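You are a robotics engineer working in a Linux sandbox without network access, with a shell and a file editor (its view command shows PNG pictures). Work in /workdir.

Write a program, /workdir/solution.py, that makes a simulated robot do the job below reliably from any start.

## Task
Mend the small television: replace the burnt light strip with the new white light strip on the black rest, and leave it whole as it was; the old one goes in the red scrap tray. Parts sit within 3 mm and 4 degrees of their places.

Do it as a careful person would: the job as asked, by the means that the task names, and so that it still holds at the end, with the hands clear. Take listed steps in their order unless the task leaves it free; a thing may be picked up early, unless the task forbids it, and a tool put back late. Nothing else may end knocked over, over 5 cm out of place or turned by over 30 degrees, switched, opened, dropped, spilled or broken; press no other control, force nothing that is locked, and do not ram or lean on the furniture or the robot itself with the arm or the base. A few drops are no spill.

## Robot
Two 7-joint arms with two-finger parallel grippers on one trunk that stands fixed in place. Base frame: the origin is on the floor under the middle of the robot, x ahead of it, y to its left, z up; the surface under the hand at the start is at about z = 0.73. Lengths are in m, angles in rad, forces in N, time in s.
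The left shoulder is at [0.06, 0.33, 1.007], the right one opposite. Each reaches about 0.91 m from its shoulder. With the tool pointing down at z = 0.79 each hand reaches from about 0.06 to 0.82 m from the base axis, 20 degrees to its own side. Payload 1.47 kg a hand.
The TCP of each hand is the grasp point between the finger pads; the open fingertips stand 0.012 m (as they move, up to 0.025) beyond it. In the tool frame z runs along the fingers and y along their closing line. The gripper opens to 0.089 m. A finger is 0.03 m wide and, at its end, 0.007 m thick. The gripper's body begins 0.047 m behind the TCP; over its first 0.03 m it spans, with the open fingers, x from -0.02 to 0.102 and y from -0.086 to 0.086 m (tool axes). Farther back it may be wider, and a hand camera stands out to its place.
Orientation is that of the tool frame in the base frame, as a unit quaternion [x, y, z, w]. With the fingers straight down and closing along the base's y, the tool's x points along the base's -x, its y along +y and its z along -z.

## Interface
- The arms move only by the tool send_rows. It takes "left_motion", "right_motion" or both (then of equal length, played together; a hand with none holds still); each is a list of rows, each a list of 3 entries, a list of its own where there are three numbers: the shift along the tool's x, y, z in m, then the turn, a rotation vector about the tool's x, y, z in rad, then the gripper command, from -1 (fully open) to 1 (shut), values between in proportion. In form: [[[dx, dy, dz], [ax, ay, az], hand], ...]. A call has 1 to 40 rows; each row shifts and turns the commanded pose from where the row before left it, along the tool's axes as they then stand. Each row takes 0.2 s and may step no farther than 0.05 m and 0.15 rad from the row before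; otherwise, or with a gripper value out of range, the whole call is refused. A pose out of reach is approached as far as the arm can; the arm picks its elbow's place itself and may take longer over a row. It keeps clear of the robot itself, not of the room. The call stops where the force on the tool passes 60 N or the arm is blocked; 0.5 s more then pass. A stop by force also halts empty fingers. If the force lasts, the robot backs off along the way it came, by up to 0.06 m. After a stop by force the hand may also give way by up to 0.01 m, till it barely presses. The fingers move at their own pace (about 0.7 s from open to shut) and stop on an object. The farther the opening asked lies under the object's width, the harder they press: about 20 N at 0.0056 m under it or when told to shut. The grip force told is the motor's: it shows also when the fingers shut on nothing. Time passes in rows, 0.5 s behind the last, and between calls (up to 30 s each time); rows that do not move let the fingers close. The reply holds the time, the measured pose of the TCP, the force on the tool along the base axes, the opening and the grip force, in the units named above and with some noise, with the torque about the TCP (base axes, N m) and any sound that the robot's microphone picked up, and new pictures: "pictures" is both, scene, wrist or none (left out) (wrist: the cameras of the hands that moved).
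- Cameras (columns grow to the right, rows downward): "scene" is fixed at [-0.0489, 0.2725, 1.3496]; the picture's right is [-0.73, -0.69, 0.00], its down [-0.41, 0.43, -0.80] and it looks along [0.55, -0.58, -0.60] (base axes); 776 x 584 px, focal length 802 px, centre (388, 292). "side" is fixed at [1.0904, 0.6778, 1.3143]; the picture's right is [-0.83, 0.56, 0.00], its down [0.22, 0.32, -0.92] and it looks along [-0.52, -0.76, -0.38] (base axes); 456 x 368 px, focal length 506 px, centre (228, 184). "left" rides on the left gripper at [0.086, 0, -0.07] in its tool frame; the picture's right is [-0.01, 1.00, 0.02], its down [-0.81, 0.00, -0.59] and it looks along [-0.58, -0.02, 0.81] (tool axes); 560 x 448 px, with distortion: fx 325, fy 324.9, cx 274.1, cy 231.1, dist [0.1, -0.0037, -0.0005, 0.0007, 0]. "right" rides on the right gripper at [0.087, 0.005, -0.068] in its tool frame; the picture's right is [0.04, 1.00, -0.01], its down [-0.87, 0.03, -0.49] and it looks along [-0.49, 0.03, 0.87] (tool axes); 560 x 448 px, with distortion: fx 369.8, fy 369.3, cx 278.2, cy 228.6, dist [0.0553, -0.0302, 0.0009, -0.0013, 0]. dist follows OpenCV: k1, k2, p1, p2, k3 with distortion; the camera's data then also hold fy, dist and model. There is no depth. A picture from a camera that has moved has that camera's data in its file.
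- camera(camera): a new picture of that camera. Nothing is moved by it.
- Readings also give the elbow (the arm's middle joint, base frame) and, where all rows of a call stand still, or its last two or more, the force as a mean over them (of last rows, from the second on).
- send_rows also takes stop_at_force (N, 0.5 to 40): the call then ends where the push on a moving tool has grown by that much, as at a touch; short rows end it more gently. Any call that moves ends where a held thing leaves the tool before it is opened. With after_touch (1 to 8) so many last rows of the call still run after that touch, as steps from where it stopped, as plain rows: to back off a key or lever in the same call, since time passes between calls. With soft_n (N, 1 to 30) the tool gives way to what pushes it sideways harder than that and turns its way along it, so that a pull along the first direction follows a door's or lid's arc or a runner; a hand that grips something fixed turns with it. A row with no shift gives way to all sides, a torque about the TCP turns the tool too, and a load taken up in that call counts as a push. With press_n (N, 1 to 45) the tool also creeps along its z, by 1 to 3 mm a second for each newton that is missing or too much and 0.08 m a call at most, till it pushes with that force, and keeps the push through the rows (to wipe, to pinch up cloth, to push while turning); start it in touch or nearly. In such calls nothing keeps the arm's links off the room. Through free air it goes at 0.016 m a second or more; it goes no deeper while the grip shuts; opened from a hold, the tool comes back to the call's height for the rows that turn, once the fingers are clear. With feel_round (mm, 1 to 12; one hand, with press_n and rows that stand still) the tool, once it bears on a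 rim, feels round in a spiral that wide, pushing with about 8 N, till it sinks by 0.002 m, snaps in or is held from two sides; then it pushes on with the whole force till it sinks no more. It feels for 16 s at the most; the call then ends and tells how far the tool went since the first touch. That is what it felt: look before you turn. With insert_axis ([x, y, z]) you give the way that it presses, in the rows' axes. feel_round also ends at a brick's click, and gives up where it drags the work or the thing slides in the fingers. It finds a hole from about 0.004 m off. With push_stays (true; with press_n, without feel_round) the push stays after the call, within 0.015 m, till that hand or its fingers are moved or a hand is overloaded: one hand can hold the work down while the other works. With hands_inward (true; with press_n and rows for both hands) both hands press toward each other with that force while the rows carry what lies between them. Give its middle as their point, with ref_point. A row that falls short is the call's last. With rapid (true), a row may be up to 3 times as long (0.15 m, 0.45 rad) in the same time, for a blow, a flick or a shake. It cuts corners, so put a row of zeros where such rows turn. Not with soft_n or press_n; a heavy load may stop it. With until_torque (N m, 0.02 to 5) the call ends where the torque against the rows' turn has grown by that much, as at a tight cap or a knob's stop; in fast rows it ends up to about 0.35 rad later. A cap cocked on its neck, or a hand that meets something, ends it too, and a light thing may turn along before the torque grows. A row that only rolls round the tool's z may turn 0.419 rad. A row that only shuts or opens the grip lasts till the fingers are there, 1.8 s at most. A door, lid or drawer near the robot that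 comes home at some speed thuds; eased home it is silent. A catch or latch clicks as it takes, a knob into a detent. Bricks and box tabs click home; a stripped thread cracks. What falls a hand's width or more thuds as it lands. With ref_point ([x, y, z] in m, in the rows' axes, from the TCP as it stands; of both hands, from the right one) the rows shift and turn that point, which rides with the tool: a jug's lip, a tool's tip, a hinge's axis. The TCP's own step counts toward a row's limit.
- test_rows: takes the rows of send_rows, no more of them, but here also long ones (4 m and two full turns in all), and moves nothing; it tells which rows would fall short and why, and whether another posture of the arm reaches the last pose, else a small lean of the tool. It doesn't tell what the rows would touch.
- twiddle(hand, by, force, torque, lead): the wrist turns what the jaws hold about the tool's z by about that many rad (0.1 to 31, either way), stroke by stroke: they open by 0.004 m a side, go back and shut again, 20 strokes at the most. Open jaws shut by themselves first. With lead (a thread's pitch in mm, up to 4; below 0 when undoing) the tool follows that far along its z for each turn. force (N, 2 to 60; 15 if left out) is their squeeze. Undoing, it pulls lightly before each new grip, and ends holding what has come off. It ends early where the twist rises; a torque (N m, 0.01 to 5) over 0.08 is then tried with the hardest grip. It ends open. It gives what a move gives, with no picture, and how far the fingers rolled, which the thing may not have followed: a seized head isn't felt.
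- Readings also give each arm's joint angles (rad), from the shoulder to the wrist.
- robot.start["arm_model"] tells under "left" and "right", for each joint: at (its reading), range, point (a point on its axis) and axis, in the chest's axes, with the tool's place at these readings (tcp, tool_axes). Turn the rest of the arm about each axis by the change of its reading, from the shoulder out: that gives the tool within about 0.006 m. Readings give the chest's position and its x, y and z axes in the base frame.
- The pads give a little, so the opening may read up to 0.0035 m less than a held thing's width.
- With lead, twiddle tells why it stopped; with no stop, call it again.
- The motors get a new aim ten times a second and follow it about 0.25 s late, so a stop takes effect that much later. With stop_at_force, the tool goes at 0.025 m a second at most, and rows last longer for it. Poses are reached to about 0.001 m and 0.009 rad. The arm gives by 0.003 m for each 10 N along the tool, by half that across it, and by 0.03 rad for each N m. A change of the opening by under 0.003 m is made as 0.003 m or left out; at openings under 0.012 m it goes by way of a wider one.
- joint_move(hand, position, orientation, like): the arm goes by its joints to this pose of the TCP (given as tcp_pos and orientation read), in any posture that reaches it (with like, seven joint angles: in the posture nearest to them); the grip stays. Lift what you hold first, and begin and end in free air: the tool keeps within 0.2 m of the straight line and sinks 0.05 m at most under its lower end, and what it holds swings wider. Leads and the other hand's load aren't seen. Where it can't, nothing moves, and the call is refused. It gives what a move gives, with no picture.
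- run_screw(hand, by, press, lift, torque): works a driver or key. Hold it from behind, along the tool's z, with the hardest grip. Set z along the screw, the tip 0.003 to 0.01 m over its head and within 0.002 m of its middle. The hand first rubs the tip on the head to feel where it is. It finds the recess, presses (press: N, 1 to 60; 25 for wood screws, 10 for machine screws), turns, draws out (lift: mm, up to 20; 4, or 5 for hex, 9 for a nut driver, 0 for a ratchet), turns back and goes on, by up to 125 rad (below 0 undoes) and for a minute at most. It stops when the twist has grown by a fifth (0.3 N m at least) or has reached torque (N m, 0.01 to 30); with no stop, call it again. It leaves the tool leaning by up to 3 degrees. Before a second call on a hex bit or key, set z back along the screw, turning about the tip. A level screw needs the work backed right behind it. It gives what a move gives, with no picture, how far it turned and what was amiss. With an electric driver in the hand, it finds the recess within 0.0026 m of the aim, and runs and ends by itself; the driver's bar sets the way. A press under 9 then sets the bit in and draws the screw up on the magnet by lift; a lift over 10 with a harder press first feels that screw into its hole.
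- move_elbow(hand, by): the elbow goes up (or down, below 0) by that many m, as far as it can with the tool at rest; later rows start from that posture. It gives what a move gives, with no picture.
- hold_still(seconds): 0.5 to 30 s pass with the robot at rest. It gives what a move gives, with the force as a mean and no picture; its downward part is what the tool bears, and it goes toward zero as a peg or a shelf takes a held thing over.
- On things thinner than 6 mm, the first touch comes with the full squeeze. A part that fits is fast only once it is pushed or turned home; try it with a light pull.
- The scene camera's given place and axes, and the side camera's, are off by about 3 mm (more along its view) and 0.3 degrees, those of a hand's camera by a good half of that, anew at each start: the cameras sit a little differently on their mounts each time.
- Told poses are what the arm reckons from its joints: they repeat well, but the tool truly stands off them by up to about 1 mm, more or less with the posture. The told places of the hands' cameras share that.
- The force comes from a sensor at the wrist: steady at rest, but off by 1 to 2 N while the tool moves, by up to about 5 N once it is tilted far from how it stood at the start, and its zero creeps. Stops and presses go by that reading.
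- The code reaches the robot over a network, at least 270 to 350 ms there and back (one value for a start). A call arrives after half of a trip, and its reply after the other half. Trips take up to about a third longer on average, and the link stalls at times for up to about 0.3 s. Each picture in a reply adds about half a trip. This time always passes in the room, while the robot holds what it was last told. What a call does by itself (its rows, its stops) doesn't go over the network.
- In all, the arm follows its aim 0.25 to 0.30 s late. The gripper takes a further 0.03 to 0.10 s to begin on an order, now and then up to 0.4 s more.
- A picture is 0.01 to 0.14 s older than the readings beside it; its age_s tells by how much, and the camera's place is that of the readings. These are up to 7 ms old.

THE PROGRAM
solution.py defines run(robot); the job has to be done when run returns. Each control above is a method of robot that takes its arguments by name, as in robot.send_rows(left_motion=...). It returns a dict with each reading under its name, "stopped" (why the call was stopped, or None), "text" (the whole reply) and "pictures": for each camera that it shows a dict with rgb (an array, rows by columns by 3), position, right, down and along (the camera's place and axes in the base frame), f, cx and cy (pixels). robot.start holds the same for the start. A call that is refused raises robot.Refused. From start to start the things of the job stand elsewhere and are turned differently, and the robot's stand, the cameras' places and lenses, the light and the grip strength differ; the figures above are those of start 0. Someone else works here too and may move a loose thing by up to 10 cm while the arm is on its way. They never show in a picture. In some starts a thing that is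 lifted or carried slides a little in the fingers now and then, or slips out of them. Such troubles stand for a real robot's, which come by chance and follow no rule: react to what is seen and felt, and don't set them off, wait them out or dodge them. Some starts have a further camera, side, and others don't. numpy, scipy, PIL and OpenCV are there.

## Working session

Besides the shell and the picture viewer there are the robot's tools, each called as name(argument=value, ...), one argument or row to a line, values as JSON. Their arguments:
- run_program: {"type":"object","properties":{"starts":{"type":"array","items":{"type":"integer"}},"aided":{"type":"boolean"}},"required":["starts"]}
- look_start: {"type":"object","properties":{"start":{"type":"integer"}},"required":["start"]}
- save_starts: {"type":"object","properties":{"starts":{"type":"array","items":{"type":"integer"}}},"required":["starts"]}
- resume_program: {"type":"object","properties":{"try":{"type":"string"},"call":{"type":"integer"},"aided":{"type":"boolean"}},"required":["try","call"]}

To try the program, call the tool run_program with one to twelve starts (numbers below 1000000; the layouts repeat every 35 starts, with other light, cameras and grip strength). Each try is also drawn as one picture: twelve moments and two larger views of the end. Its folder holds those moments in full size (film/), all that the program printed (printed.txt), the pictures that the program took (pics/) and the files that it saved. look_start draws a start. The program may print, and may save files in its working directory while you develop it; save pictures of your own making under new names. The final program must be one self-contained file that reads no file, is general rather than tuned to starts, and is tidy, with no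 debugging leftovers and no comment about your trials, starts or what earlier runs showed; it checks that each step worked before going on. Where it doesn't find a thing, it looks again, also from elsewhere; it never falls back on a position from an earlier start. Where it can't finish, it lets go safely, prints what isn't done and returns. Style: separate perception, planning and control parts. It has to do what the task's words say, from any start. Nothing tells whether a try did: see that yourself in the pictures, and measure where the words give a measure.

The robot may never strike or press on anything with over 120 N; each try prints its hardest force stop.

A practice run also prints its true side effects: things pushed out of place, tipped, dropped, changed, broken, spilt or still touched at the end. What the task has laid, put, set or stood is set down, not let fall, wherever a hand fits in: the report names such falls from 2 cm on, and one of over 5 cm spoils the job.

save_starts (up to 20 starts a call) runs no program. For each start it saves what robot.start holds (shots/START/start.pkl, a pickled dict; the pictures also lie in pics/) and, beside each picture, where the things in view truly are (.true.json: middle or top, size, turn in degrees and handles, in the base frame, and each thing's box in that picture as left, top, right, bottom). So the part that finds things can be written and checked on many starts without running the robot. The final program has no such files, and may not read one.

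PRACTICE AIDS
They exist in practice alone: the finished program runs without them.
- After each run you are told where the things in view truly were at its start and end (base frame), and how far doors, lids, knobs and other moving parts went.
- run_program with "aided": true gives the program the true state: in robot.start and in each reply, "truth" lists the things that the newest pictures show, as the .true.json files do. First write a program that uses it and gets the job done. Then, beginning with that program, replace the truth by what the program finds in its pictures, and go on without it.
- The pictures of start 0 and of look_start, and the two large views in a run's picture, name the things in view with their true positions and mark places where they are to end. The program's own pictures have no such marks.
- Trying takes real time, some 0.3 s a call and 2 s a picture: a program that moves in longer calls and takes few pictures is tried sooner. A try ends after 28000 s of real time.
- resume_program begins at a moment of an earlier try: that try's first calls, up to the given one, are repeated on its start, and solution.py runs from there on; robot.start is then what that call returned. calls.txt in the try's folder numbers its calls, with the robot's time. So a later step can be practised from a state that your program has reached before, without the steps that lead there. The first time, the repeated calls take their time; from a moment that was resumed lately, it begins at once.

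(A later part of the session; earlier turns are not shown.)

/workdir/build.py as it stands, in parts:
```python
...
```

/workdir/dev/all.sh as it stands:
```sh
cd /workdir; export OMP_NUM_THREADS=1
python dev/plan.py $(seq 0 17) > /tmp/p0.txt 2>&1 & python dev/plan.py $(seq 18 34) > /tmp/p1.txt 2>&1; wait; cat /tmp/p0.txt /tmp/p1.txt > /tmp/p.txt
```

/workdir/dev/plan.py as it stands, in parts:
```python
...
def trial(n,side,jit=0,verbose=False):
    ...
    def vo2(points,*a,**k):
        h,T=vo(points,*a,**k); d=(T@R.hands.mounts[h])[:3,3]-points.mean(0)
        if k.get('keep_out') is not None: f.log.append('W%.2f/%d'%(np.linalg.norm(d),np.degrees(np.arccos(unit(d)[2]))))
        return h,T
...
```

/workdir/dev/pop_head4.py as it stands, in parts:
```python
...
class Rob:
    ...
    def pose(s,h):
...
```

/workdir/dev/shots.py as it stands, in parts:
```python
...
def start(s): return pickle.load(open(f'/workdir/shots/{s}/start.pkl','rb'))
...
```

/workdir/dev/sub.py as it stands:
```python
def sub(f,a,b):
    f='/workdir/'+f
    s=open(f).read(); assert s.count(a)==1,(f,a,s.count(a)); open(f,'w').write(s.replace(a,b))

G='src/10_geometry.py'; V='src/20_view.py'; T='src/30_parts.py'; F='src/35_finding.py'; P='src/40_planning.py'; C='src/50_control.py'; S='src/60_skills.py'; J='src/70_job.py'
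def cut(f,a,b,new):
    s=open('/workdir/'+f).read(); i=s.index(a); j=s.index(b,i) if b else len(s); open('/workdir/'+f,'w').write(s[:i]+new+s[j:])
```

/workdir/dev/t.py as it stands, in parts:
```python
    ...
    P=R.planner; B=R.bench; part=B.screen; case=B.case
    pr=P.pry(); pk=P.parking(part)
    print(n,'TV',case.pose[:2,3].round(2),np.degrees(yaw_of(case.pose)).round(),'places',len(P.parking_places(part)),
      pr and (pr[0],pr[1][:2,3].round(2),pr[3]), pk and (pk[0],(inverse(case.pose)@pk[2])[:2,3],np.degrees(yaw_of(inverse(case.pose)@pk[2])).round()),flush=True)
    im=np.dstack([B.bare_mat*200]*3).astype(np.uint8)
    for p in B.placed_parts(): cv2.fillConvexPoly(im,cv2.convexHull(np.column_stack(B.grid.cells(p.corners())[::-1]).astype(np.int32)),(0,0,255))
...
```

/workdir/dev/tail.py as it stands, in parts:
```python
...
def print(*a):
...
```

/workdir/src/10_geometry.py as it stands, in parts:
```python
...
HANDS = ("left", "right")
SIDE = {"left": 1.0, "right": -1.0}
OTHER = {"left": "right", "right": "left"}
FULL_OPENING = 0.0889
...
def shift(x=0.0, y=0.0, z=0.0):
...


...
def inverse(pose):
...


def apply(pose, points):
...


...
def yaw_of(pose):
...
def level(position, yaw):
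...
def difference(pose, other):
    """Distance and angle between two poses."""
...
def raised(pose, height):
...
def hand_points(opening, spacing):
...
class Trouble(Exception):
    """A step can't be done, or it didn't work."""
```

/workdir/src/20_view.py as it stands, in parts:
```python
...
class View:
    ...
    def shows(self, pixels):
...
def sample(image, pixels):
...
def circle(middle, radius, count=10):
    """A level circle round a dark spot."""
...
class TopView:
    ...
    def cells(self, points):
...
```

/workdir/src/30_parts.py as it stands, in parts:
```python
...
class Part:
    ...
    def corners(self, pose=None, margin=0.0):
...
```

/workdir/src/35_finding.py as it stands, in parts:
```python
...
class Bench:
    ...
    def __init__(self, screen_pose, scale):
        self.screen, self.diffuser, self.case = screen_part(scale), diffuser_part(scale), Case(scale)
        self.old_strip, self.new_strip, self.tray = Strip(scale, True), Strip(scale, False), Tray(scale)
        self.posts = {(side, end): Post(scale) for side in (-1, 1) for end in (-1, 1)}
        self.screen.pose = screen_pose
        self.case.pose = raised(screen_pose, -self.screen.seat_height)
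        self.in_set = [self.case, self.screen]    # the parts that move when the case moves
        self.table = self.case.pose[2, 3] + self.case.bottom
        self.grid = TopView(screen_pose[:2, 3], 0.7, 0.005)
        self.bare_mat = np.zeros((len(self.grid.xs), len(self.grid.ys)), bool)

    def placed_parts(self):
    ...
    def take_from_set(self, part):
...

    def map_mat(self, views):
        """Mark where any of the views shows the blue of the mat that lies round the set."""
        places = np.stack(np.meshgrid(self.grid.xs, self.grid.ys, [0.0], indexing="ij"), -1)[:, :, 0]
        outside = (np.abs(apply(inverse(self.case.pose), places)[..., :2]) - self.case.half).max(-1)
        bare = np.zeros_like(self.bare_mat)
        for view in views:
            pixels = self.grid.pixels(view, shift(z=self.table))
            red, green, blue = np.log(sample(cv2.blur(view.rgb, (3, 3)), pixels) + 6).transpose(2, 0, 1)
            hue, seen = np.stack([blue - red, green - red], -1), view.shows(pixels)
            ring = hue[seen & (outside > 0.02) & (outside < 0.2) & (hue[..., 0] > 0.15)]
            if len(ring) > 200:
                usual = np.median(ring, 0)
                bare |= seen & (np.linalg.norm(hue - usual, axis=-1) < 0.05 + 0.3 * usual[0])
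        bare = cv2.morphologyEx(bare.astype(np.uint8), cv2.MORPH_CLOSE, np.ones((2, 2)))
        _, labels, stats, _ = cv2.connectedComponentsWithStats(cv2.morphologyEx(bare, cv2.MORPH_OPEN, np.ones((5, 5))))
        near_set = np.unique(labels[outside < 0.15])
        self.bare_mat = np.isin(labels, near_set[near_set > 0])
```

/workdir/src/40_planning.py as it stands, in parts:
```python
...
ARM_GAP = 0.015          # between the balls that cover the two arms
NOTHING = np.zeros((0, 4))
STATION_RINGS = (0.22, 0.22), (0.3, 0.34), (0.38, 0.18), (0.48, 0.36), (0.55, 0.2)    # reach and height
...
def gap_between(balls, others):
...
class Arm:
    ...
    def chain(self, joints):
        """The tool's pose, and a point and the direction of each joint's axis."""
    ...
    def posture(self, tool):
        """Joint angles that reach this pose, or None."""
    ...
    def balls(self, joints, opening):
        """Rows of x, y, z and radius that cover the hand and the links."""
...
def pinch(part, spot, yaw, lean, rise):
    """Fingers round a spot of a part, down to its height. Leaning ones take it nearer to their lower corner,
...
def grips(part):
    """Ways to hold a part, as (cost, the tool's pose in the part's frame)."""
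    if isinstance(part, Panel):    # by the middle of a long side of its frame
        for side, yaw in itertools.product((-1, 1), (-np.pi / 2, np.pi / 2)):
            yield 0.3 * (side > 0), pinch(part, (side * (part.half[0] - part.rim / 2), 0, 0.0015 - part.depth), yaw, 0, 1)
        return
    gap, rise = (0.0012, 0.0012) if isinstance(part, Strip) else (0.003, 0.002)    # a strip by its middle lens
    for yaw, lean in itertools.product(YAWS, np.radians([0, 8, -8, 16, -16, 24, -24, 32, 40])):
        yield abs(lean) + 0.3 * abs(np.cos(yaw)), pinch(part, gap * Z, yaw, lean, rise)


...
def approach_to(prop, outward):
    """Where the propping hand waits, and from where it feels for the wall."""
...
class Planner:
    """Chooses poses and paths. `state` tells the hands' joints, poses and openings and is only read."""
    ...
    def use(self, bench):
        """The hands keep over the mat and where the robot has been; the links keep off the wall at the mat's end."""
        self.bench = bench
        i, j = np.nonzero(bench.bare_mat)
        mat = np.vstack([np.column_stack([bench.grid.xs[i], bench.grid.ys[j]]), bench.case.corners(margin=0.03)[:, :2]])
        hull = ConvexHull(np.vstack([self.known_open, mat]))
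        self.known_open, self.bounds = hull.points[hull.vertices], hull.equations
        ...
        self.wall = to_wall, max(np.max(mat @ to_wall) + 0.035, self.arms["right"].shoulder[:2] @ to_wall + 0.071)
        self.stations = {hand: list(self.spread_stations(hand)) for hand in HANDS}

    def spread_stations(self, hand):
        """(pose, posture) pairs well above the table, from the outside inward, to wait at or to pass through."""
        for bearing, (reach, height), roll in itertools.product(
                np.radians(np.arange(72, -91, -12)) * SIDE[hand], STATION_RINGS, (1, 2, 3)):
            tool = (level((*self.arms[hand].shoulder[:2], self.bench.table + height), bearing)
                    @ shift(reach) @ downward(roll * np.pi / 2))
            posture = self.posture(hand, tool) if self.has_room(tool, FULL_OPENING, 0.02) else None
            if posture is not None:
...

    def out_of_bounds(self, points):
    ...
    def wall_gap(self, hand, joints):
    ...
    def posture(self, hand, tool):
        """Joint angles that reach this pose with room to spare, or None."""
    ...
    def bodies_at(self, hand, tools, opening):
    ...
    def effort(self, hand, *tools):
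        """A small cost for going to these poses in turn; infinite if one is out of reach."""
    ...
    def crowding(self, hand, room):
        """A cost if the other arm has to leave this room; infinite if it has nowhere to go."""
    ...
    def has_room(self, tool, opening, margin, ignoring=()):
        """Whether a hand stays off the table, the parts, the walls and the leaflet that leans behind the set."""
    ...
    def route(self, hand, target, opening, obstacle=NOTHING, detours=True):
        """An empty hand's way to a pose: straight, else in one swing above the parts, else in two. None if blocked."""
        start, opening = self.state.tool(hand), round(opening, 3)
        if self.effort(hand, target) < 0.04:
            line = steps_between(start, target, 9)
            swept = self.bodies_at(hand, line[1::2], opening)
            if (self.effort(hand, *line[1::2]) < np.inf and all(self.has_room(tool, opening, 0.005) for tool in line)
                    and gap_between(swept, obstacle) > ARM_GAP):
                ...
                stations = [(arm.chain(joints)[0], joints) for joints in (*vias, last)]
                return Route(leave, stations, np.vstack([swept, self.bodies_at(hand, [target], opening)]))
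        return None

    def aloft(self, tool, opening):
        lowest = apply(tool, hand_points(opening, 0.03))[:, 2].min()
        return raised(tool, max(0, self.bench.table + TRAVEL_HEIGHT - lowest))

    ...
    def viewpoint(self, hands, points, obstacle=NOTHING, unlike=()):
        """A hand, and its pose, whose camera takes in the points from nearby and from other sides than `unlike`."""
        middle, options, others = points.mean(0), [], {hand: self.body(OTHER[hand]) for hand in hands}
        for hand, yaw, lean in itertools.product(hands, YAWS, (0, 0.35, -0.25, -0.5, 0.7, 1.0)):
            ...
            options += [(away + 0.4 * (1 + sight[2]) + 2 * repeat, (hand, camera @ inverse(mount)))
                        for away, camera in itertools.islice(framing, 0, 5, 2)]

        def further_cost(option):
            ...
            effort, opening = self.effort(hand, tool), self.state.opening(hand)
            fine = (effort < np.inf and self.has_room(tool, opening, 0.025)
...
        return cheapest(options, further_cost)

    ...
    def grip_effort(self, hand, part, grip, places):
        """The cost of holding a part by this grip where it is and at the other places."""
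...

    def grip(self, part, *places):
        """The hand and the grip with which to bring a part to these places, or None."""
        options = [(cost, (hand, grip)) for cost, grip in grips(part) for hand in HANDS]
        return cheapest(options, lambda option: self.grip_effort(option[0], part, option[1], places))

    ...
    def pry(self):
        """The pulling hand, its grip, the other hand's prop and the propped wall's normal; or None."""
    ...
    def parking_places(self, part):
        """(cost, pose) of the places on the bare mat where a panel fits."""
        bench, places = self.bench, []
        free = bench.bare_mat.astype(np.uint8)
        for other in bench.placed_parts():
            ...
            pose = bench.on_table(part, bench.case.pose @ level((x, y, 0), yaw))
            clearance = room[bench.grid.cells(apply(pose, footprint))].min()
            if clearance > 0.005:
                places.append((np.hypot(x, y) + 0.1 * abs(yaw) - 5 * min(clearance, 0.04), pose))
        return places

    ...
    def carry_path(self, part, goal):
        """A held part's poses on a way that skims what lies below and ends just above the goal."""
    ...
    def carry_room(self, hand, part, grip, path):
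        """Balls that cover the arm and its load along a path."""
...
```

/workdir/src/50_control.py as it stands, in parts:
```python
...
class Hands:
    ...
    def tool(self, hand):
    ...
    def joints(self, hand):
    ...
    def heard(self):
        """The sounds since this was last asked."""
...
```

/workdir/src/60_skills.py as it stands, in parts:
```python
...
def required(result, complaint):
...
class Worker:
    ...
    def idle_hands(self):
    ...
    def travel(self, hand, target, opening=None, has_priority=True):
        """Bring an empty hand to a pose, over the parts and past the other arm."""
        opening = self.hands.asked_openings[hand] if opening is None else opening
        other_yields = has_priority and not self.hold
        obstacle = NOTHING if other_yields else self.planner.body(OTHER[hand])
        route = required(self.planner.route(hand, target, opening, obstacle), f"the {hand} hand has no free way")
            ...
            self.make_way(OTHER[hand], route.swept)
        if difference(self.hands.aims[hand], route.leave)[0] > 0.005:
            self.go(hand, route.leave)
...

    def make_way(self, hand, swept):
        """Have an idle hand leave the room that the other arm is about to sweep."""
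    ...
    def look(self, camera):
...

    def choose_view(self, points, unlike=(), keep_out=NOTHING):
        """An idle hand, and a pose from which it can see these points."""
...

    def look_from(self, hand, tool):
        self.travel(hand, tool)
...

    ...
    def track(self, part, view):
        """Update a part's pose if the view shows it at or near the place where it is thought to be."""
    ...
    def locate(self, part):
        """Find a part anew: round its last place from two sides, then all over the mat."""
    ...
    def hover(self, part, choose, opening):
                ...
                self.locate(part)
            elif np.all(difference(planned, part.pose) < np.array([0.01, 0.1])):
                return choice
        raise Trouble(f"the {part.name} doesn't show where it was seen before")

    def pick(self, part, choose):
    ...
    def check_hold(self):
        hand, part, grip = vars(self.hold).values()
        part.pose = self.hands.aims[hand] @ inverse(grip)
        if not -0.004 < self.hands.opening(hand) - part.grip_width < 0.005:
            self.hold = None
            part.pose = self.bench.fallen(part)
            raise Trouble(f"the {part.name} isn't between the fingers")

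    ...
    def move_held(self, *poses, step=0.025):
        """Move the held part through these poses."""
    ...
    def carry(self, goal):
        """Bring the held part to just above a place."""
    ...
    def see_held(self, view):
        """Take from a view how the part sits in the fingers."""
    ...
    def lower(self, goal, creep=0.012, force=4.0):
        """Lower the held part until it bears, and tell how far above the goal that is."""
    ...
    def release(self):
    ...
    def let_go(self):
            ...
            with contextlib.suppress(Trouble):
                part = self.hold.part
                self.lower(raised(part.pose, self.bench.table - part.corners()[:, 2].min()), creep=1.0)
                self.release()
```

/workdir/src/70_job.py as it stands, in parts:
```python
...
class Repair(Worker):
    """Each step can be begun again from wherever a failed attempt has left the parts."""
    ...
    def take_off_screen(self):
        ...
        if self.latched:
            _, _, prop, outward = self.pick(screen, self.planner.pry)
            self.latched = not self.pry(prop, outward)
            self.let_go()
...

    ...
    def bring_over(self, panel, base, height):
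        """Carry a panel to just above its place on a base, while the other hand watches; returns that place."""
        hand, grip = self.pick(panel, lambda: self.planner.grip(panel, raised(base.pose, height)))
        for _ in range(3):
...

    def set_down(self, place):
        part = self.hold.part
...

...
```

```bash
cd /workdir && python - <<'E'
exec(open('dev/sub.py').read())
sub(P,"list(self.spread_stations(hand))","list(self.spread_stations(hand, yaw))")
sub(P,"def spread_stations(self, hand):","def spread_stations(self, hand, ahead):")
sub(P,"np.radians(np.arange(72, -91, -12)) * SIDE[hand], STATION_RINGS","ahead + np.radians(np.arange(75, -91, -15)) * SIDE[hand], STATION_RINGS")
E
cat > /tmp/c.py <<'E'
import sys; A=[int(x) for x in sys.argv[1:]]; sys.argv=['x']; __name__='x'
exec(open('/workdir/dev/plan.py').read())
pr=functools.partial(print,file=sys.stderr)
_r=Planner.route
def r(s,hand,target,opening,obstacle=NOTHING,detours=True):
    x=_r(s,hand,target,opening,obstacle,detours)
    if x is None and detours:
        a=s.arms[hand]; q0=s.state.joints(hand); q1=a.posture(s.aloft(target,opening)); pr(hand,'from',s.state.tool(hand)[:3,3],q0,'to',target[:3,3],q1)
        if q1 is not None:
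            for q in np.linspace(q0,q1,10): T=a.chain(q)[0]; pr('   ',T[:3,3],'gap %.3f wall %.3f oob %.3f'%(gap_between(a.balls(q,opening),obstacle),s.wall_gap(hand,q),s.out_of_bounds(apply(T,hand_points(0.0,0.03)))),s.has_room(T,opening,0.02))
    return x
Planner.route=r
_p=Planner.parking
def p(s,part):
    x=_p(s,part)
    if x is None:
        pr('places',len(s.parking_places(part)),[(h,s.grip_effort(h,part,g,[]),s.arms[h].posture(s.aloft(part.pose@g,0.036))) for h in HANDS for c,g in grips(part)])
    return x
Planner.parking=p
for n in A: trial(n,1,verbose=n==32)
E
(python /tmp/c.py 9 19 25 13 > /tmp/a.txt 2>&1 & python /tmp/c.py 18 30 32 > /tmp/b.txt 2>&1; wait; cat /tmp/a.txt /tmp/b.txt) | cut -c1-700
```

```text
9 1 n183 t299 cpu9 [L -90/0] WALL [L -90/0] park(0.02 0.30 0) [L -90/0] [L -90/0] [L -90/-16] [L -90/-8] [L -90/0] [L -90/0] [L -90/-16] [L -90/0] W0.35/36 [L -90/0] W0.35/36 [L -90/0]
19 1 n187 t306 cpu12 [L -90/0] unreach2 [L -90/0] park(-0.02 0.30 0) [L 90/0] [L -90/0] [L -90/0] [L -90/-8] [L -90/0] [L -90/0] [L -90/0] [L -90/0] W0.32/33 [L -90/0] W0.32/33 [L -90/0]
25 1 n77 t153 cpu11 [R 90/0] [L -90/0] park(0.02 0.30 0) [L 90/0] [L 90/0] [L 90/0] TROUBLE put the burnt strip in the scrap tray: the right hand can't make way
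left from [0.4514 0.32   0.9749] [-1.674  0.855  2.016  2.232 -0.756  1.422 -2.475] to [0.3414 0.0285 0.8467] [ 1.1621 -0.073   0.      2.5754 -1.2557  0.8976 -2.4068]
    [0.4517 0.3205 0.9751] gap 0.130 wall 0.640 oob -0.143 True
    [0.4412 0.261  0.9023] gap 0.039 wall 0.548 oob -0.148 True
    [0.4188 0.2213 0.8442] gap -0.020 wall 0.476 oob -0.179 True
    [0.3981 0.1989 0.8046] gap -0.050 wall 0.427 oob -0.213 False
    [0.3865 0.1848 0.7846] gap -0.023 wall 0.399 oob -0.238 False
    [0.384  0.1689 0.7831] gap -0.022 wall 0.384 oob -0.226 False
    [0.3849 0.1446 0.7969] gap -0.019 wall 0.377 oob -0.208 True
    [0.3816 0.1108 0.8209] gap 0.001 wall 0.375 oob -0.186 True
    [0.368  0.0704 0.8494] gap 0.016 wall 0.378 oob -0.160 True
    [0.3413 0.0285 0.8762] gap 0.048 wall 0.385 oob -0.129 True
13 1 n12 t16 cpu5 [R -180/0] TROUBLE take off the screen: the left hand has no free way
right from [0.0856 0.0489 0.9094] [ 1.5033 -0.2258  0.      2.455   0.0001  0.9124 -1.5709] to [ 0.508  -0.2172  0.8407] [-0.0988  0.1879  0.      2.264   1.0609  1.0663 -0.7575]
    [0.0855 0.0488 0.9094] gap 0.090 wall 0.023 oob 0.033 True
    [0.1349 0.0429 0.8998] gap 0.056 wall 0.037 oob -0.020 True
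    [0.1835 0.0325 0.8917] gap 0.009 wall 0.052 oob -0.087 True
    [0.2318 0.0178 0.8851] gap -0.021 wall 0.067 oob -0.167 True
    [ 0.2803 -0.0019  0.88  ] gap -0.035 wall 0.074 oob -0.241 True
    [ 0.329  -0.0277  0.8762] gap -0.052 wall 0.068 oob -0.283 True
    [ 0.3777 -0.0608  0.8737] gap -0.065 wall 0.060 oob -0.216 True
    [ 0.425  -0.1027  0.8721] gap -0.053 wall 0.048 oob -0.153 True
    [ 0.4693 -0.1546  0.8714] gap -0.009 wall 0.033 oob -0.095 True
    [ 0.508  -0.2172  0.8713] gap 0.047 wall 0.016 oob -0.032 True
18 1 n13 t19 cpu4 [L -90/0] TROUBLE take off the screen: the right hand has no free way
places 12 [('left', inf, None), ('left', inf, None), ('left', inf, None), ('left', inf, None), ('right', np.float64(0.0872712430647765), array([ 0.2845,  0.6142,  0.    ,  1.4374, -0.0001,  1.09  , -0.9722])), ('right', np.float64(0.09336754780513146), array([ 0.2844,  0.6139,  0.    ,  1.4378, -0.0001,  1.0899,  2.1693])), ('right', inf, None), ('right', inf, None)]
places 12 [('left', inf, None), ('left', inf, None), ('left', inf, None), ('left', inf, None), ('right', np.float64(0.04543915182241546), array([ 0.2845,  0.6142,  0.    ,  1.4374, -0.0001,  1.09  , -0.9722])), ('right', np.float64(0.06338505858586971), array([ 0.2844,  0.6139,  0.    ,  1.4378, -0.0001,  1.0899,  2.1693])), ('right', inf, None), ('right', inf, None)]
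places 12 [('left', inf, None), ('left', inf, None), ('left', inf, None), ('left', inf, None), ('right', np.float64(0.060977323821757246), array([ 0.2845,  0.6142,  0.    ,  1.4374, -0.0001,  1.09  , -0.9722])), ('right', np.float64(0.07084016207818464), array([ 0.2844,  0.6139,  0.    ,  1.4378, -0.0001,  1.0899,  2.1693])), ('right', inf, None), ('right', inf, None)]
30 1 n32 t59 cpu8 unreach2 [R -180/0] TROUBLE take off the screen: no hand can get at the screen
32 1 n148 t260 cpu14 jl cl cl cs | | jl jr cr [R 180/0] jl cr [R 90/0] jl park(-0.06 0.32 0) | cr jr cr [R 90/0] | jr jl cl | cr [R 90/0] gap5 -0.024 gap5 -0.024 | jl jr cr [R -90/0] | jl cl cr [R -90/0] jl | jr cr [R -90/0] cr cr cr | cr [R -90/0] cr cr | cr [R -90/0] cr cr | jr cr [R -90/0] TROUBLE put back the diffuser: no camera can get a view
```

```bash
cd /workdir && cat > /tmp/d.py <<'E'
import sys; A=[int(x) for x in sys.argv[1:]]; sys.argv=['x']; __name__='x'
exec(open('/workdir/dev/plan.py').read())
_s=Repair.steps; Repair.steps=lambda s:_s(s)[:2]
ims=[]
for n in A:
    R=trial(n,1); P=R.planner; B=R.bench
    im=np.dstack([B.bare_mat*120]*3).astype(np.uint8)
    cell=lambda p:np.column_stack(B.grid.cells(p)[::-1]).astype(np.int32)
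    for p in B.placed_parts(): cv2.fillConvexPoly(im,cv2.convexHull(cell(p.corners())),(0,0,255))
    for c,pose in P.parking_places(B.screen): cv2.polylines(im,[cv2.convexHull(cell(B.screen.corners(pose)))],True,(0,155,0))
    for h in HANDS: cv2.circle(im,tuple(cell(P.arms[h].shoulder[None])[0].tolist()),int(0.705/0.005),(255,255,0))
    im=cv2.resize(np.ascontiguousarray(im[::-1,::-1][70:220,20:220]),(640,480)); ims.append(np.hstack([im,cv2.resize(shots.start(n)['pictures']['scene']['rgb'][:,:,::-1],(640,480))]))
cv2.imwrite('/tmp/m.png',np.vstack(ims))
E
python /tmp/d.py 30 17
```

```text
30 1 n5 t5 cpu1 
17 1 n5 t5 cpu2 
```

View /tmp/m.png

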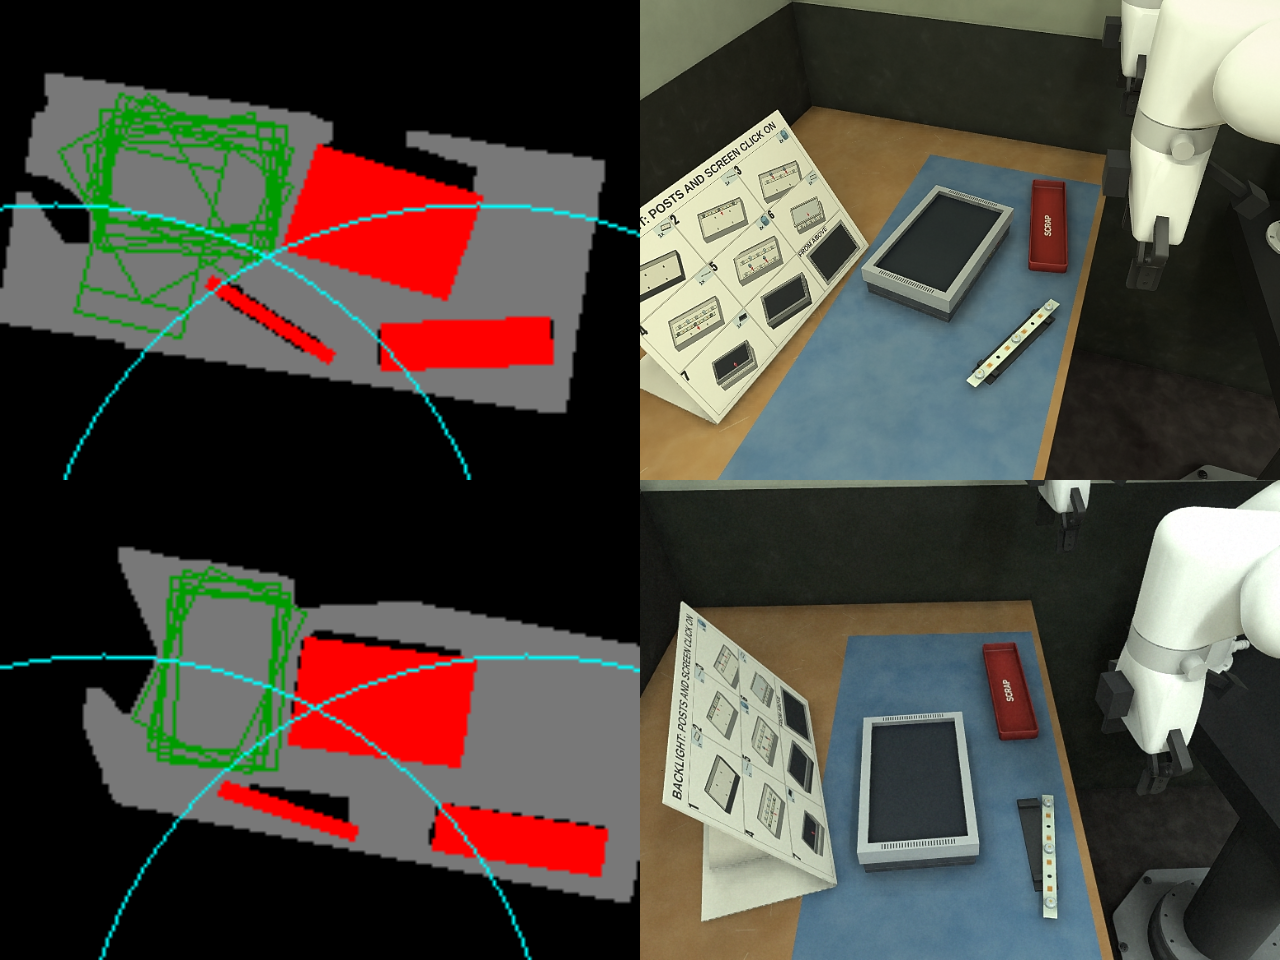

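```bash
cd /workdir && python - <<'E'
exec(open('dev/sub.py').read())
cut(F,"    def map_mat(",None,'''    def map_mat(self, views):
        """Mark where the views show the blue mat that lies round the set, and the bare wood just beside it."""
        places = np.stack(np.meshgrid(self.grid.xs, self.grid.ys, [0.0], indexing="ij"), -1)[:, :, 0]
        from_set = (np.abs(apply(inverse(self.case.pose), places)[..., :2]) - self.case.half).max(-1)
        labels = cv2.connectedComponents(self.same_hue(views, (from_set > 0.02) & (from_set < 0.2), blue=True))[1]
        self.bare_mat = np.isin(labels, labels[(from_set < 0.15) & (labels > 0)])
        from_mat = cv2.distanceTransform(np.uint8(~self.bare_mat), cv2.DIST_L2, 3) * self.grid.cell
        wood = self.same_hue(views, (from_mat > 0.04) & (from_mat < 0.11), blue=False) & (from_mat < 0.07)
        self.bare = cv2.morphologyEx(wood | self.bare_mat, cv2.MORPH_CLOSE, np.ones((3, 3)))

    def same_hue(self, views, region, blue):
        """The cells that some view shows in the usual bluish, or else reddish, hue of a region."""
        alike = np.zeros(region.shape, np.uint8)
        for view in views:
            pixels = self.grid.pixels(view, shift(z=self.table))
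            colours = np.log(sample(cv2.blur(view.rgb, (3, 3)), pixels) + 6)
            hue, seen = colours[..., :0:-1] - colours[..., :1], view.shows(pixels)
            samples = hue[seen & region & (hue[..., 0] > 0.15 if blue else hue[..., 0] < -0.25)]
            if len(samples) > 200:
                usual = np.median(samples, 0)
                alike |= seen & (np.linalg.norm(hue - usual, axis=-1) < 0.05 + (0.3 if blue else 0.2) * abs(usual[0]))
        return cv2.morphologyEx(cv2.morphologyEx(alike, cv2.MORPH_CLOSE, np.ones((2, 2))), cv2.MORPH_OPEN, np.ones((5, 5)))
''')
sub(F,"        self.bare_mat = np.zeros((len(self.grid.xs), len(self.grid.ys)), bool)\n","        self.bare_mat = self.bare = None\n")
sub(P,"free = bench.bare_mat.astype(np.uint8)","free = bench.bare.copy()")
sub(P,'''            clearance = room[bench.grid.cells(apply(pose, footprint))].min()
            if clearance > 0.005:
                places.append((np.hypot(x, y) + 0.1 * abs(yaw) - 5 * min(clearance, 0.04), pose))
''','''            cells = bench.grid.cells(apply(pose, footprint))
            clearance, on_mat = room[cells].min(), bench.bare_mat[cells].mean()
            if clearance > 0.005:
                places.append((np.hypot(x, y) + 0.1 * abs(yaw) - 5 * min(clearance, 0.04) - on_mat, pose))
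''')
sub(P,"np.arange(75, -91, -15)","np.arange(75, -46, -15)")
sub(P,"posture = self.posture(hand, tool) if self.has_room(tool, FULL_OPENING, 0.02) else None","posture = self.posture(hand, tool) if tool[0, 3] > 0.2 and self.has_room(tool, FULL_OPENING, 0.02) else None")
sub(P,'''        start, opening = self.state.tool(hand), round(opening, 3)
''','''        start, opening = self.state.tool(hand), round(opening, 3)
        arrived = self.bodies_at(hand, [target], opening)
        if gap_between(arrived, obstacle) < ARM_GAP:
            return None
''')
sub(P,"np.vstack([swept, self.bodies_at(hand, [target], opening)])","np.vstack([swept, arrived])")
cut(S,"        other_yields = has_priority and not self.hold\n","        if difference(self.hands.aims[hand], route.leave)",'''        route = self.planner.route(hand, target, opening, self.planner.body(OTHER[hand]))
        if route is None and has_priority and not self.hold:
            route = required(self.planner.route(hand, target, opening), f"the {hand} hand has no way to its place")
            self.make_way(OTHER[hand], route.swept)
        required(route, f"the {hand} hand has no free way")
''')
sub(S,'''        hand, part, grip = vars(self.hold).values()
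        self.bench.take_from_set(part)
        stopped''','''        hand, part, grip = vars(self.hold).values()
        self.make_way(OTHER[hand], self.planner.carry_room(hand, part, grip, list(poses)))
        self.bench.take_from_set(part)
        stopped''')
sub(S,'''        hand, part, grip = vars(self.hold).values()
        path = self.planner.carry_path(part, goal)
        self.make_way(OTHER[hand], self.planner.carry_room(hand, part, grip, path))
        self.move_held(raised(part.pose, 0.004), raised(part.pose, 0.01), *path)
''','''        part = self.hold.part
        self.move_held(raised(part.pose, 0.004), raised(part.pose, 0.01), *self.planner.carry_path(part, goal))
''')
sub(J,'''            _, _, prop, outward = self.pick(screen, self.planner.pry)
''','''            hand, _, prop, outward = required(self.planner.pry(), "the hands can't get at it")
            self.travel(OTHER[hand], screen.pose @ approach_to(prop, outward)[0], 0.0)
            _, _, prop, outward = self.pick(screen, self.planner.pry)
''')
cut(J,"        hand, grip = self.pick(panel, lambda: self.planner.grip(panel, raised(base.pose, height)))","    def set_down",'''        planned = raised(base.pose, height)
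        hand, grip = required(self.planner.grip(panel, planned), f"no hand can get at the {panel.name}")
        watcher = self.choose_view(np.vstack([base.corners(margin=0.005), panel.corners(raised(planned, 0.025), margin=0.005)]),
                                   [OTHER[hand]], self.planner.carry_room(hand, panel, grip, [planned, raised(planned, 0.03)]))
        if not self.track(base, self.look_from(*watcher)):
            self.locate(base)
        place = raised(level(base.pose[:3, 3], yaw_of(base.pose)), height)
        if difference(place, planned)[0] > 0.012:
            raise Trouble(f"the {base.name} has been moved")
        self.pick(panel, lambda: self.planner.grip(panel, place, hands=[hand]))
        self.carry(place)
        self.see_held(self.look_from(*watcher))
        return place

''')
sub(P,"def grip(self, part, *places):","def grip(self, part, *places, hands=HANDS):")
sub(P,"for cost, grip in grips(part) for hand in HANDS]","for cost, grip in grips(part) for hand in hands]")
cut(S,"    def choose_view(","    def look_from",'''    def choose_view(self, points, hands=None, keep_out=NOTHING, unlike=()):
        """An idle hand, and a pose from which it can see these points."""
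        if self.hold:
            keep_out = np.vstack([self.planner.body(self.hold.hand), keep_out])
        return required(self.planner.viewpoint(hands or self.idle_hands(), points, keep_out, unlike), "no camera can get a view")

''')
sub(P,"middle, options, others = points.mean(0), [], {hand: self.body(OTHER[hand]) for hand in hands}","middle, options = points.mean(0), []")
sub(P,'''            fine = (effort < np.inf and self.has_room(tool, opening, 0.025)
                    and gap_between(self.bodies_at(hand, [tool], opening), obstacle) > 2 * ARM_GAP
                    and self.route(hand, tool, opening, others[hand] if len(obstacle) else NOTHING, detours=False))
            return effort + 2 * self.crowding(hand, self.bodies_at(hand, [tool], opening)) if fine else np.inf
''','''            if effort == np.inf or not self.has_room(tool, opening, 0.025) or self.posture(hand, self.aloft(tool, opening)) is None:
                return np.inf
            body = self.bodies_at(hand, [tool], opening)
            return effort + 2 * self.crowding(hand, body) if gap_between(body, obstacle) > 2 * ARM_GAP else np.inf
''')
sub(P,"hand_points(opening, 0.03))[:, 2].min()","hand_points(round(opening, 3), 0.03))[:, 2].min()")
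sub('dev/plan.py',"if k.get('keep_out') is not None:","if a:")
E
python /tmp/d.py 30 17 >/dev/null; sed -i 's/B.bare_mat\*200/B.bare_mat*100+B.bare*100/' dev/t.py; time sh dev/all.sh; sed 's/\[\([LR]\)[^]]*\] */\1/g' /tmp/p.txt | cut -c1-220
```

```text
0 1 n185 t302 cpu12 unreach2 LRpark(0.06 -0.30 0) RLRRRRRW0.39/43 RW0.40/43 RR
1 1 n185 t310 cpu10 unreach2 RRpark(-0.00 0.34 0) RRRRRRRW0.50/14 RW0.37/31 RR
2 1 n181 t296 cpu13 LLpark(-0.02 0.30 0) LLLRLLLW0.37/35 LW0.29/35 LL
3 1 n185 t305 cpu11 unreach2 RLpark(-0.00 0.32 0) LRRRLLLW0.50/29 LW0.40/43 LL
4 1 n187 t302 cpu12 LLpark(0.02 0.30 0) LLLRLLLW0.42/28 LW0.37/28 LL
5 1 n178 t288 cpu12 unreach2 LLpark(-0.04 0.30 0) LRRRLLLW0.37/28 LW0.37/28 LL
6 1 n182 t304 cpu18 unreach2 unreach2 LRpark(0.02 -0.30 0) RLLLLLLW0.29/33 RW0.29/33 RR
7 1 n179 t293 cpu15 unreach2 RRpark(0.04 -0.30 0) RRRRRRRW0.30/33 RW0.29/33 RR
8 1 n186 t298 cpu9 unreach2 RRpark(-0.00 -0.30 0) RLLLLLLW0.30/32 RW0.30/32 RR
9 1 n184 t303 cpu8 WALL LLpark(0.06 0.32 0) LLLLLLLW0.35/36 LW0.34/36 LL
10 1 n183 t303 cpu11 unreach2 LLpark(-0.04 0.34 0) LLRRRRRW0.37/20 LW0.37/20 LL
11 1 n185 t307 cpu28 LRpark(0.04 -0.30 0) RLLRLLLW0.29/37 RW0.29/37 RL
12 1 n180 t296 cpu10 unreach2 LLpark(-0.00 0.32 0) LLLLLLLW0.37/33 LW0.37/33 LL
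13 1 n187 t311 cpu22 unreach2 RRpark(0.08 -0.32 0) RLLRLLLW0.32/31 RW0.32/31 RR
14 1 n176 t286 cpu9 RRpark(-0.00 -0.30 0) RRRRRRRW0.40/35 RW0.40/35 RR
15 1 n184 t299 cpu11 unreach2 LLpark(0.04 0.30 0) LLLLLLLW0.44/48 LW0.45/48 LL
16 1 n180 t300 cpu13 unreach2 RLpark(-0.08 0.32 0) LRRRRRRW0.39/27 LW0.40/27 LR
17 1 n179 t289 cpu10 unreach2 RRpark(0.00 -0.30 0) RRRRRRRW0.37/29 RW0.37/29 RR
18 1 n187 t303 cpu15 unreach2 LLpark(-0.02 0.32 14) LLLRLLLW0.37/33 LW0.32/33 LL
19 1 n187 t304 cpu11 LLpark(-0.02 0.30 0) LLLLLLLW0.37/33 LW0.32/33 LL
20 1 n185 t307 cpu14 RRpark(-0.00 0.30 0) RRRRRRRW0.34/31 RW0.34/31 RR
21 1 n186 t309 cpu13 unreach2 LLpark(-0.04 0.30 0) LLRRRLRW0.32/29 LW0.32/29 LL
22 1 n182 t304 cpu16 unreach2 RLpark(0.04 0.30 0) LLLLLLLW0.34/19 LW0.37/19 LL
23 1 n185 t309 cpu10 RRpark(-0.10 0.28 85) RRRRRRRW0.44/29 RW0.47/29 RR
24 1 n188 t310 cpu12 unreach2 unreach2 LLpark(-0.00 0.32 0) LLLLLLLW0.47/51 LW0.45/51 LL
25 1 n183 t310 cpu10 unreach2 RLpark(0.02 0.30 0) LLLLLLLW0.47/42 LW0.37/29 LL
26 1 n187 t314 cpu10 unreach2 LRpark(0.06 -0.30 0) RLLLLLLW0.35/35 RW0.34/35 RL
27 1 n180 t290 cpu9 unreach2 LLpark(-0.00 0.32 0) LLLLLLLW0.42/54 LW0.40/54 LL
28 1 n192 t318 cpu24 unreach2 RLpark(0.04 0.30 0) LLLLLLLW0.44/38 gap11 -0.006 gap11 -0.006 LW0.37/16 LL
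29 1 n182 t300 cpu13 unreach2 RLpark(-0.04 0.30 0) LLLLLLLW0.50/37 LW0.42/37 LL
30 1 n32 t61 cpu7 RTROUBLE take off the screen: no hand can get at the screen
31 1 n178 t284 cpu15 RRpark(0.02 -0.30 0) RRRRLLLW0.32/29 RW0.32/29 RR
32 1 n138 t241 cpu12 RRpark(-0.06 0.32 0) RRRRRRRTROUBLE put back the diffuser: no camera can get a view
33 1 n180 t298 cpu14 WALL RLpark(-0.04 0.30 0) LLLLLLLW0.45/31 LW0.45/31 LL
34 1 n183 t311 cpu10 unreach2 LLpark(0.04 0.28 -85) LLLRLLLW0.39/32 LW0.29/32 LL
real	4m5.543s
user	7m44.934s
sys	0m2.040s
```

```bash
cd /workdir && sed -i 's/pr=P.pry(); /pr=None; /' dev/t.py && python dev/t.py | cut -c1-100 | sed -n '31,33p'
```

```text
30 TV [ 0.74 -0.18] -18.0 places 95 None None
31 TV [0.57 0.09] 10.0 places 404 None ('right', array([ 0.02, -0.3 ]), np.float64(-0.0))
32 TV [ 0.6  -0.44] -41.0 places 631 None ('right', array([-0.06,  0.32]), np.float64(-0.0))
```

View /workdir/pics/m.png

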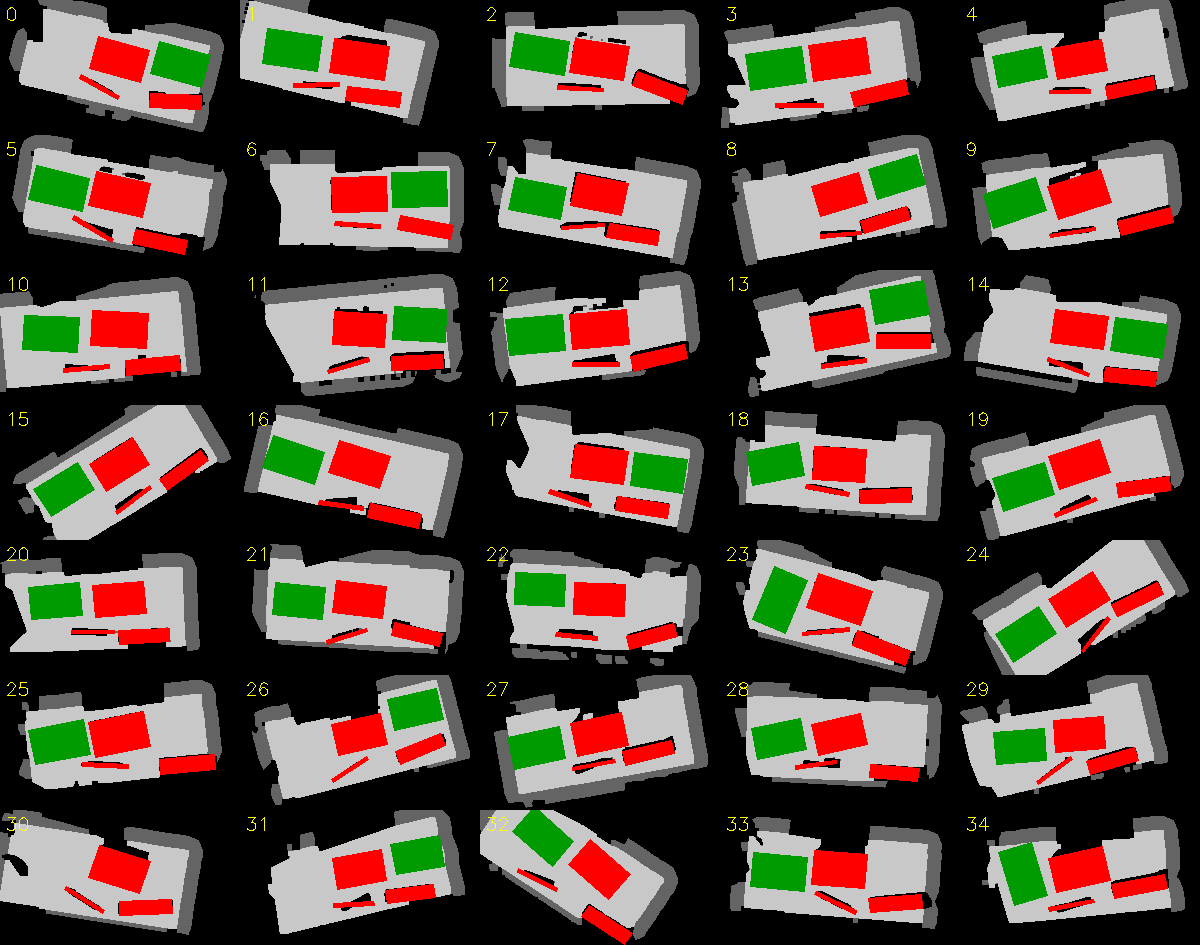

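```bash
cd /workdir && python - <<'E'
exec(open('dev/sub.py').read())
cut(P,"        for side, yaw in itertools.product((-1, 1), (-np.pi / 2, np.pi / 2)):","        return\n    gap, rise",'''        for side, yaw, lean, y in itertools.product((-1, 1), (-np.pi / 2, np.pi / 2), (0, -0.12, 0.12), (0, -0.02, 0.02)):
            spot = side * (part.half[0] - part.rim / 2), y, 0.0015 - part.depth
            yield 0.3 * (side > 0) + 4 * abs(lean) + 30 * abs(y), pinch(part, spot, yaw, lean, 1)
''')
E
cat > /tmp/c.py <<'E'
import sys; A=[int(x) for x in sys.argv[1:]]; sys.argv=['x']; __name__='x'
exec(open('/workdir/dev/plan.py').read())
pr=functools.partial(print,file=sys.stderr)
_v=Planner.viewpoint; _c=cheapest
def v(s,hands,points,obstacle=NOTHING,unlike=()):
    global cheapest
    x=_v(s,hands,points,obstacle,unlike)
    if x is None:
        def ch(options,f):
            for c,(h,T) in sorted(options,key=lambda o:o[0]):
                if s.effort(h,T)<9:
                    b=s.bodies_at(h,[T],0.03); pr(round(c,2),T[:3,3],T[:3,2],s.has_room(T,0.03,0.025),round(gap_between(b,obstacle),3),s.crowding(h,b))
        cheapest=ch; _v(s,hands,points,obstacle,unlike); cheapest=_c
    return x
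Planner.viewpoint=v
for n in A: trial(n,1)
E
(python /tmp/c.py 30 > /tmp/a.txt 2>&1 & python /tmp/c.py 32 > /tmp/b.txt 2>&1; wait; cat /tmp/a.txt /tmp/b.txt) | cut -c1-300 | head -40
```

```text
30 1 n186 t304 cpu21 [R -180/0] [R -90/7] park(0.08 -0.24 -71) [R -90/7] [R 90/-24] [R 90/0] [R -112/8] [R -112/8] [R -90/24] [R -90/0] W0.44/29 [R -90/7] W0.44/29 [R -90/7] [R -90/0]
0.26 [ 0.5236 -0.3884  0.9089] [ 0.4555 -0.4555 -0.7648] True -0.065 0.05
0.31 [ 0.4996 -0.3644  0.8759] [ 0.595  -0.595  -0.5403] True -0.049 0.0
0.31 [ 0.4776 -0.4087  0.8759] [ 0.7774 -0.322  -0.5403] True -0.047 0.3
0.31 [ 0.537  -0.3319  0.8759] [ 0.322  -0.7774 -0.5403] True -0.031 0.0
0.31 [ 0.5127 -0.3804  0.957 ] [ 0.4555 -0.4555 -0.7648] True -0.066 0.3
0.31 [ 0.5429 -0.3516  0.957 ] [ 0.2465 -0.5952 -0.7648] True -0.062 0.05
0.33 [ 0.5829 -0.3026  0.8969] [-0.     -0.8415 -0.5403] True -0.022 0.0
0.36 [ 0.4791 -0.3467  0.918 ] [ 0.595  -0.595  -0.5403] True -0.058 0.0
0.36 [ 0.4518 -0.4003  0.918 ] [ 0.7774 -0.322  -0.5403] True -0.062 0.3
0.36 [ 0.5247 -0.3077  0.918 ] [ 0.322  -0.7774 -0.5403] True -0.032 0.0
0.36 [ 0.5018 -0.3723  1.0051] [ 0.4555 -0.4555 -0.7648] True -0.068 0.3
0.36 [ 0.5359 -0.34    1.0051] [ 0.2465 -0.5952 -0.7648] True -0.059 0.05
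0.38 [ 0.5808 -0.2756  0.939 ] [-0.     -0.8415 -0.5403] True -0.005 0.0
0.41 [ 0.4585 -0.3291  0.96  ] [ 0.595  -0.595  -0.5403] True -0.056 0.0
0.41 [ 0.4261 -0.3918  0.96  ] [ 0.7774 -0.322  -0.5403] True -0.058 0.3
0.41 [ 0.5125 -0.2835  0.96  ] [ 0.322  -0.7774 -0.5403] True -0.021 0.0
0.41 [ 0.5289 -0.3285  1.0532] [ 0.2465 -0.5952 -0.7648] True -0.062 0.05
0.43 [ 0.5788 -0.2486  0.981 ] [-0.     -0.8415 -0.5403] True 0.012 0.0
0.56 [ 0.4176 -0.3423  1.0022] [ 0.4429 -0.1835 -0.8776] True -0.062 0.3
32 1 n138 t241 cpu14 [R 180/0] [R 90/0] park(-0.06 0.32 0) [R 90/0] [R 90/0] [R 90/0] [R 90/0] [R 90/0] [R 90/0] [R 90/0] TROUBLE put back the diffuser: no camera can get a view
```

```bash
cd /workdir && python - <<'E'
exec(open('dev/sub.py').read())
sub(P,"itertools.islice(framing, 0, 5, 2)","itertools.islice(framing, 0, 12, 2)")
sub(S,'''np.array([0.01, 0.1])):
                return choice''','''np.array([0.01, 0.1])):
                self.make_way(OTHER[hand], self.planner.bodies_at(hand, [part.pose @ grip], opening))
                return choice''')
E
cat > /tmp/e.py <<'E'

def _rp(self, panel, base, height):
    for h in HANDS: self.planner.arms[h].side = SIDE[h]
    self.use(self.bench, self.first_views)
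    place, overlap = self.bring_over(panel, base, height), -panel.bottom - height
    hand = self.hold.hand; watcher = OTHER[hand]
    for gap in (0.005, 0.003):
        self.move_held(raised(place, overlap + gap), step=0.005)
        self.see_held(self.look(watcher))
    for dx, dy in ((1,0),(-1,0),(0,1),(0,-1),(2,0),(-2,0),(0,2),(0,-2),(3,0),(-3,0),(0,3),(0,-3),(0,0)):
        p = place @ shift(dx/1000, dy/1000)
        self.move_held(raised(p, overlap + 0.003), step=0.005)
        s = self.lower(p, creep=0.03)
        print(panel.name, dx, dy, 'short %.1f' % (s*1000), self.hands.readings[hand+'_ft_force'], self.hands.heard())
        if (dx, dy) != (0, 0): self.move_held(raised(p, overlap + 0.003), step=0.005)
    self.release()
    self.track(panel, self.look(watcher))
    self.bench.in_set.append(panel)
Repair.refit_panel = _rp
E
python build.py resume 031_start0 11 stop 13 extra /tmp/e.py
```

```text
('031_start0', 11, 148)
```

resume_program(
  try="031_start0",
  call=148,
  aided=true,
)

```text
start 0: the program ran to its end; ended at 496 s after 112 calls; force stops 0; side effects: none; picture: runs/032_start0/film.png
truly, at the start (base frame, m): small television case middle [0.565, -0.144, 0.748], turned -106.0 degrees; white light strip middle [0.427, -0.045, 0.747], turned -119.0 degrees; silver-framed screen middle [0.565, -0.144, 0.776], turned -106.0 degrees; scrap top [0.356, -0.425, 0.733], turned -92.0 degrees; red scrap tray middle [0.356, -0.425, 0.74], turned -92.0 degrees; black rest middle [0.427, -0.045, 0.736], turned -119.0 degrees; backlight leaflet middle [0.813, -0.287, 0.855], turned -84.0 degrees
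truly, at the end (base frame, m): small television case middle [0.562, -0.146, 0.748], turned -106.0 degrees; white light strip middle [0.527, -0.136, 0.746], turned -106.0 degrees; silver-framed screen middle [0.563, -0.146, 0.777], turned -106.0 degrees; burnt light strip middle [0.355, -0.424, 0.738], turned -91.0 degrees; scrap top [0.356, -0.425, 0.733], turned -92.0 degrees; black rest middle [0.427, -0.045, 0.736], turned -119.0 degrees; backlight leaflet middle [0.813, -0.287, 0.855], turned -84.0 degrees; red scrap tray middle [0.356, -0.425, 0.74], turned -92.0 degrees
diffuser 1 0 short 0.8 [0.0, -0.2, -1.7] 
diffuser -1 0 short 0.4 [0.0, -0.2, -1.5] 
diffuser 0 1 short 0.6 [-0.3, -0.5, -1.1] 
diffuser 0 -1 short 0.2 [0.1, -0.2, -1.8] 
diffuser 2 0 short 0.6 [-2.1, 0.4, -1.1] 
diffuser -2 0 short 0.7 [0.6, -0.3, -1.2] 
diffuser 0 2 short 1.1 [-1.2, -0.9, -1.3] 
diffuser 0 -2 short 0.4 [0.6, 0.2, -1.0] 
diffuser 3 0 short 3.1 [-0.4, 0.1, -1.5] 
diffuser -3 0 short 1.5 [2.1, -0.8, -1.4] 
diffuser 0 3 short 3.7 [0.1, 0.2, -0.6] 
diffuser 0 -3 short 0.9 [1.3, 1.9, -0.8] 
diffuser 0 0 short 0.5 [0.2, 0.1, -1.7] 
screen 1 0 short 0.9 [-0.8, -0.6, -1.9] 
screen -1 0 short 0.9 [-0.5, -0.3, -1.3] 
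screen 0 1 short 0.9 [-0.2, -0.7, -2.1] 
screen 0 -1 short 0.9 [-0.6, 0.0, -1.2] 
screen 2 0 short 17.4 [-0.1, -0.1, -1.6] 
screen -2 0 short 0.7 [1.2, -0.8, -1.5] 
screen 0 2 short 15.1 [-0.2, -0.2, -2.5] 
screen 0 -2 short 0.8 [0.0, 0.0, -1.0] 
screen 3 0 short 17.4 [-0.4, -0.6, -1.1] 
screen -3 0 short 3.3 [0.8, -0.6, -2.8] 
screen 0 3 short 17.9 [-0.3, -0.6, -0.7] 
screen 0 -3 short 17.3 [0.2, 0.4, -1.8] 
screen 0 0 short 17.5 [-0.3, -0.6, -2.0] 
END call 260 t495 cpu 5
```

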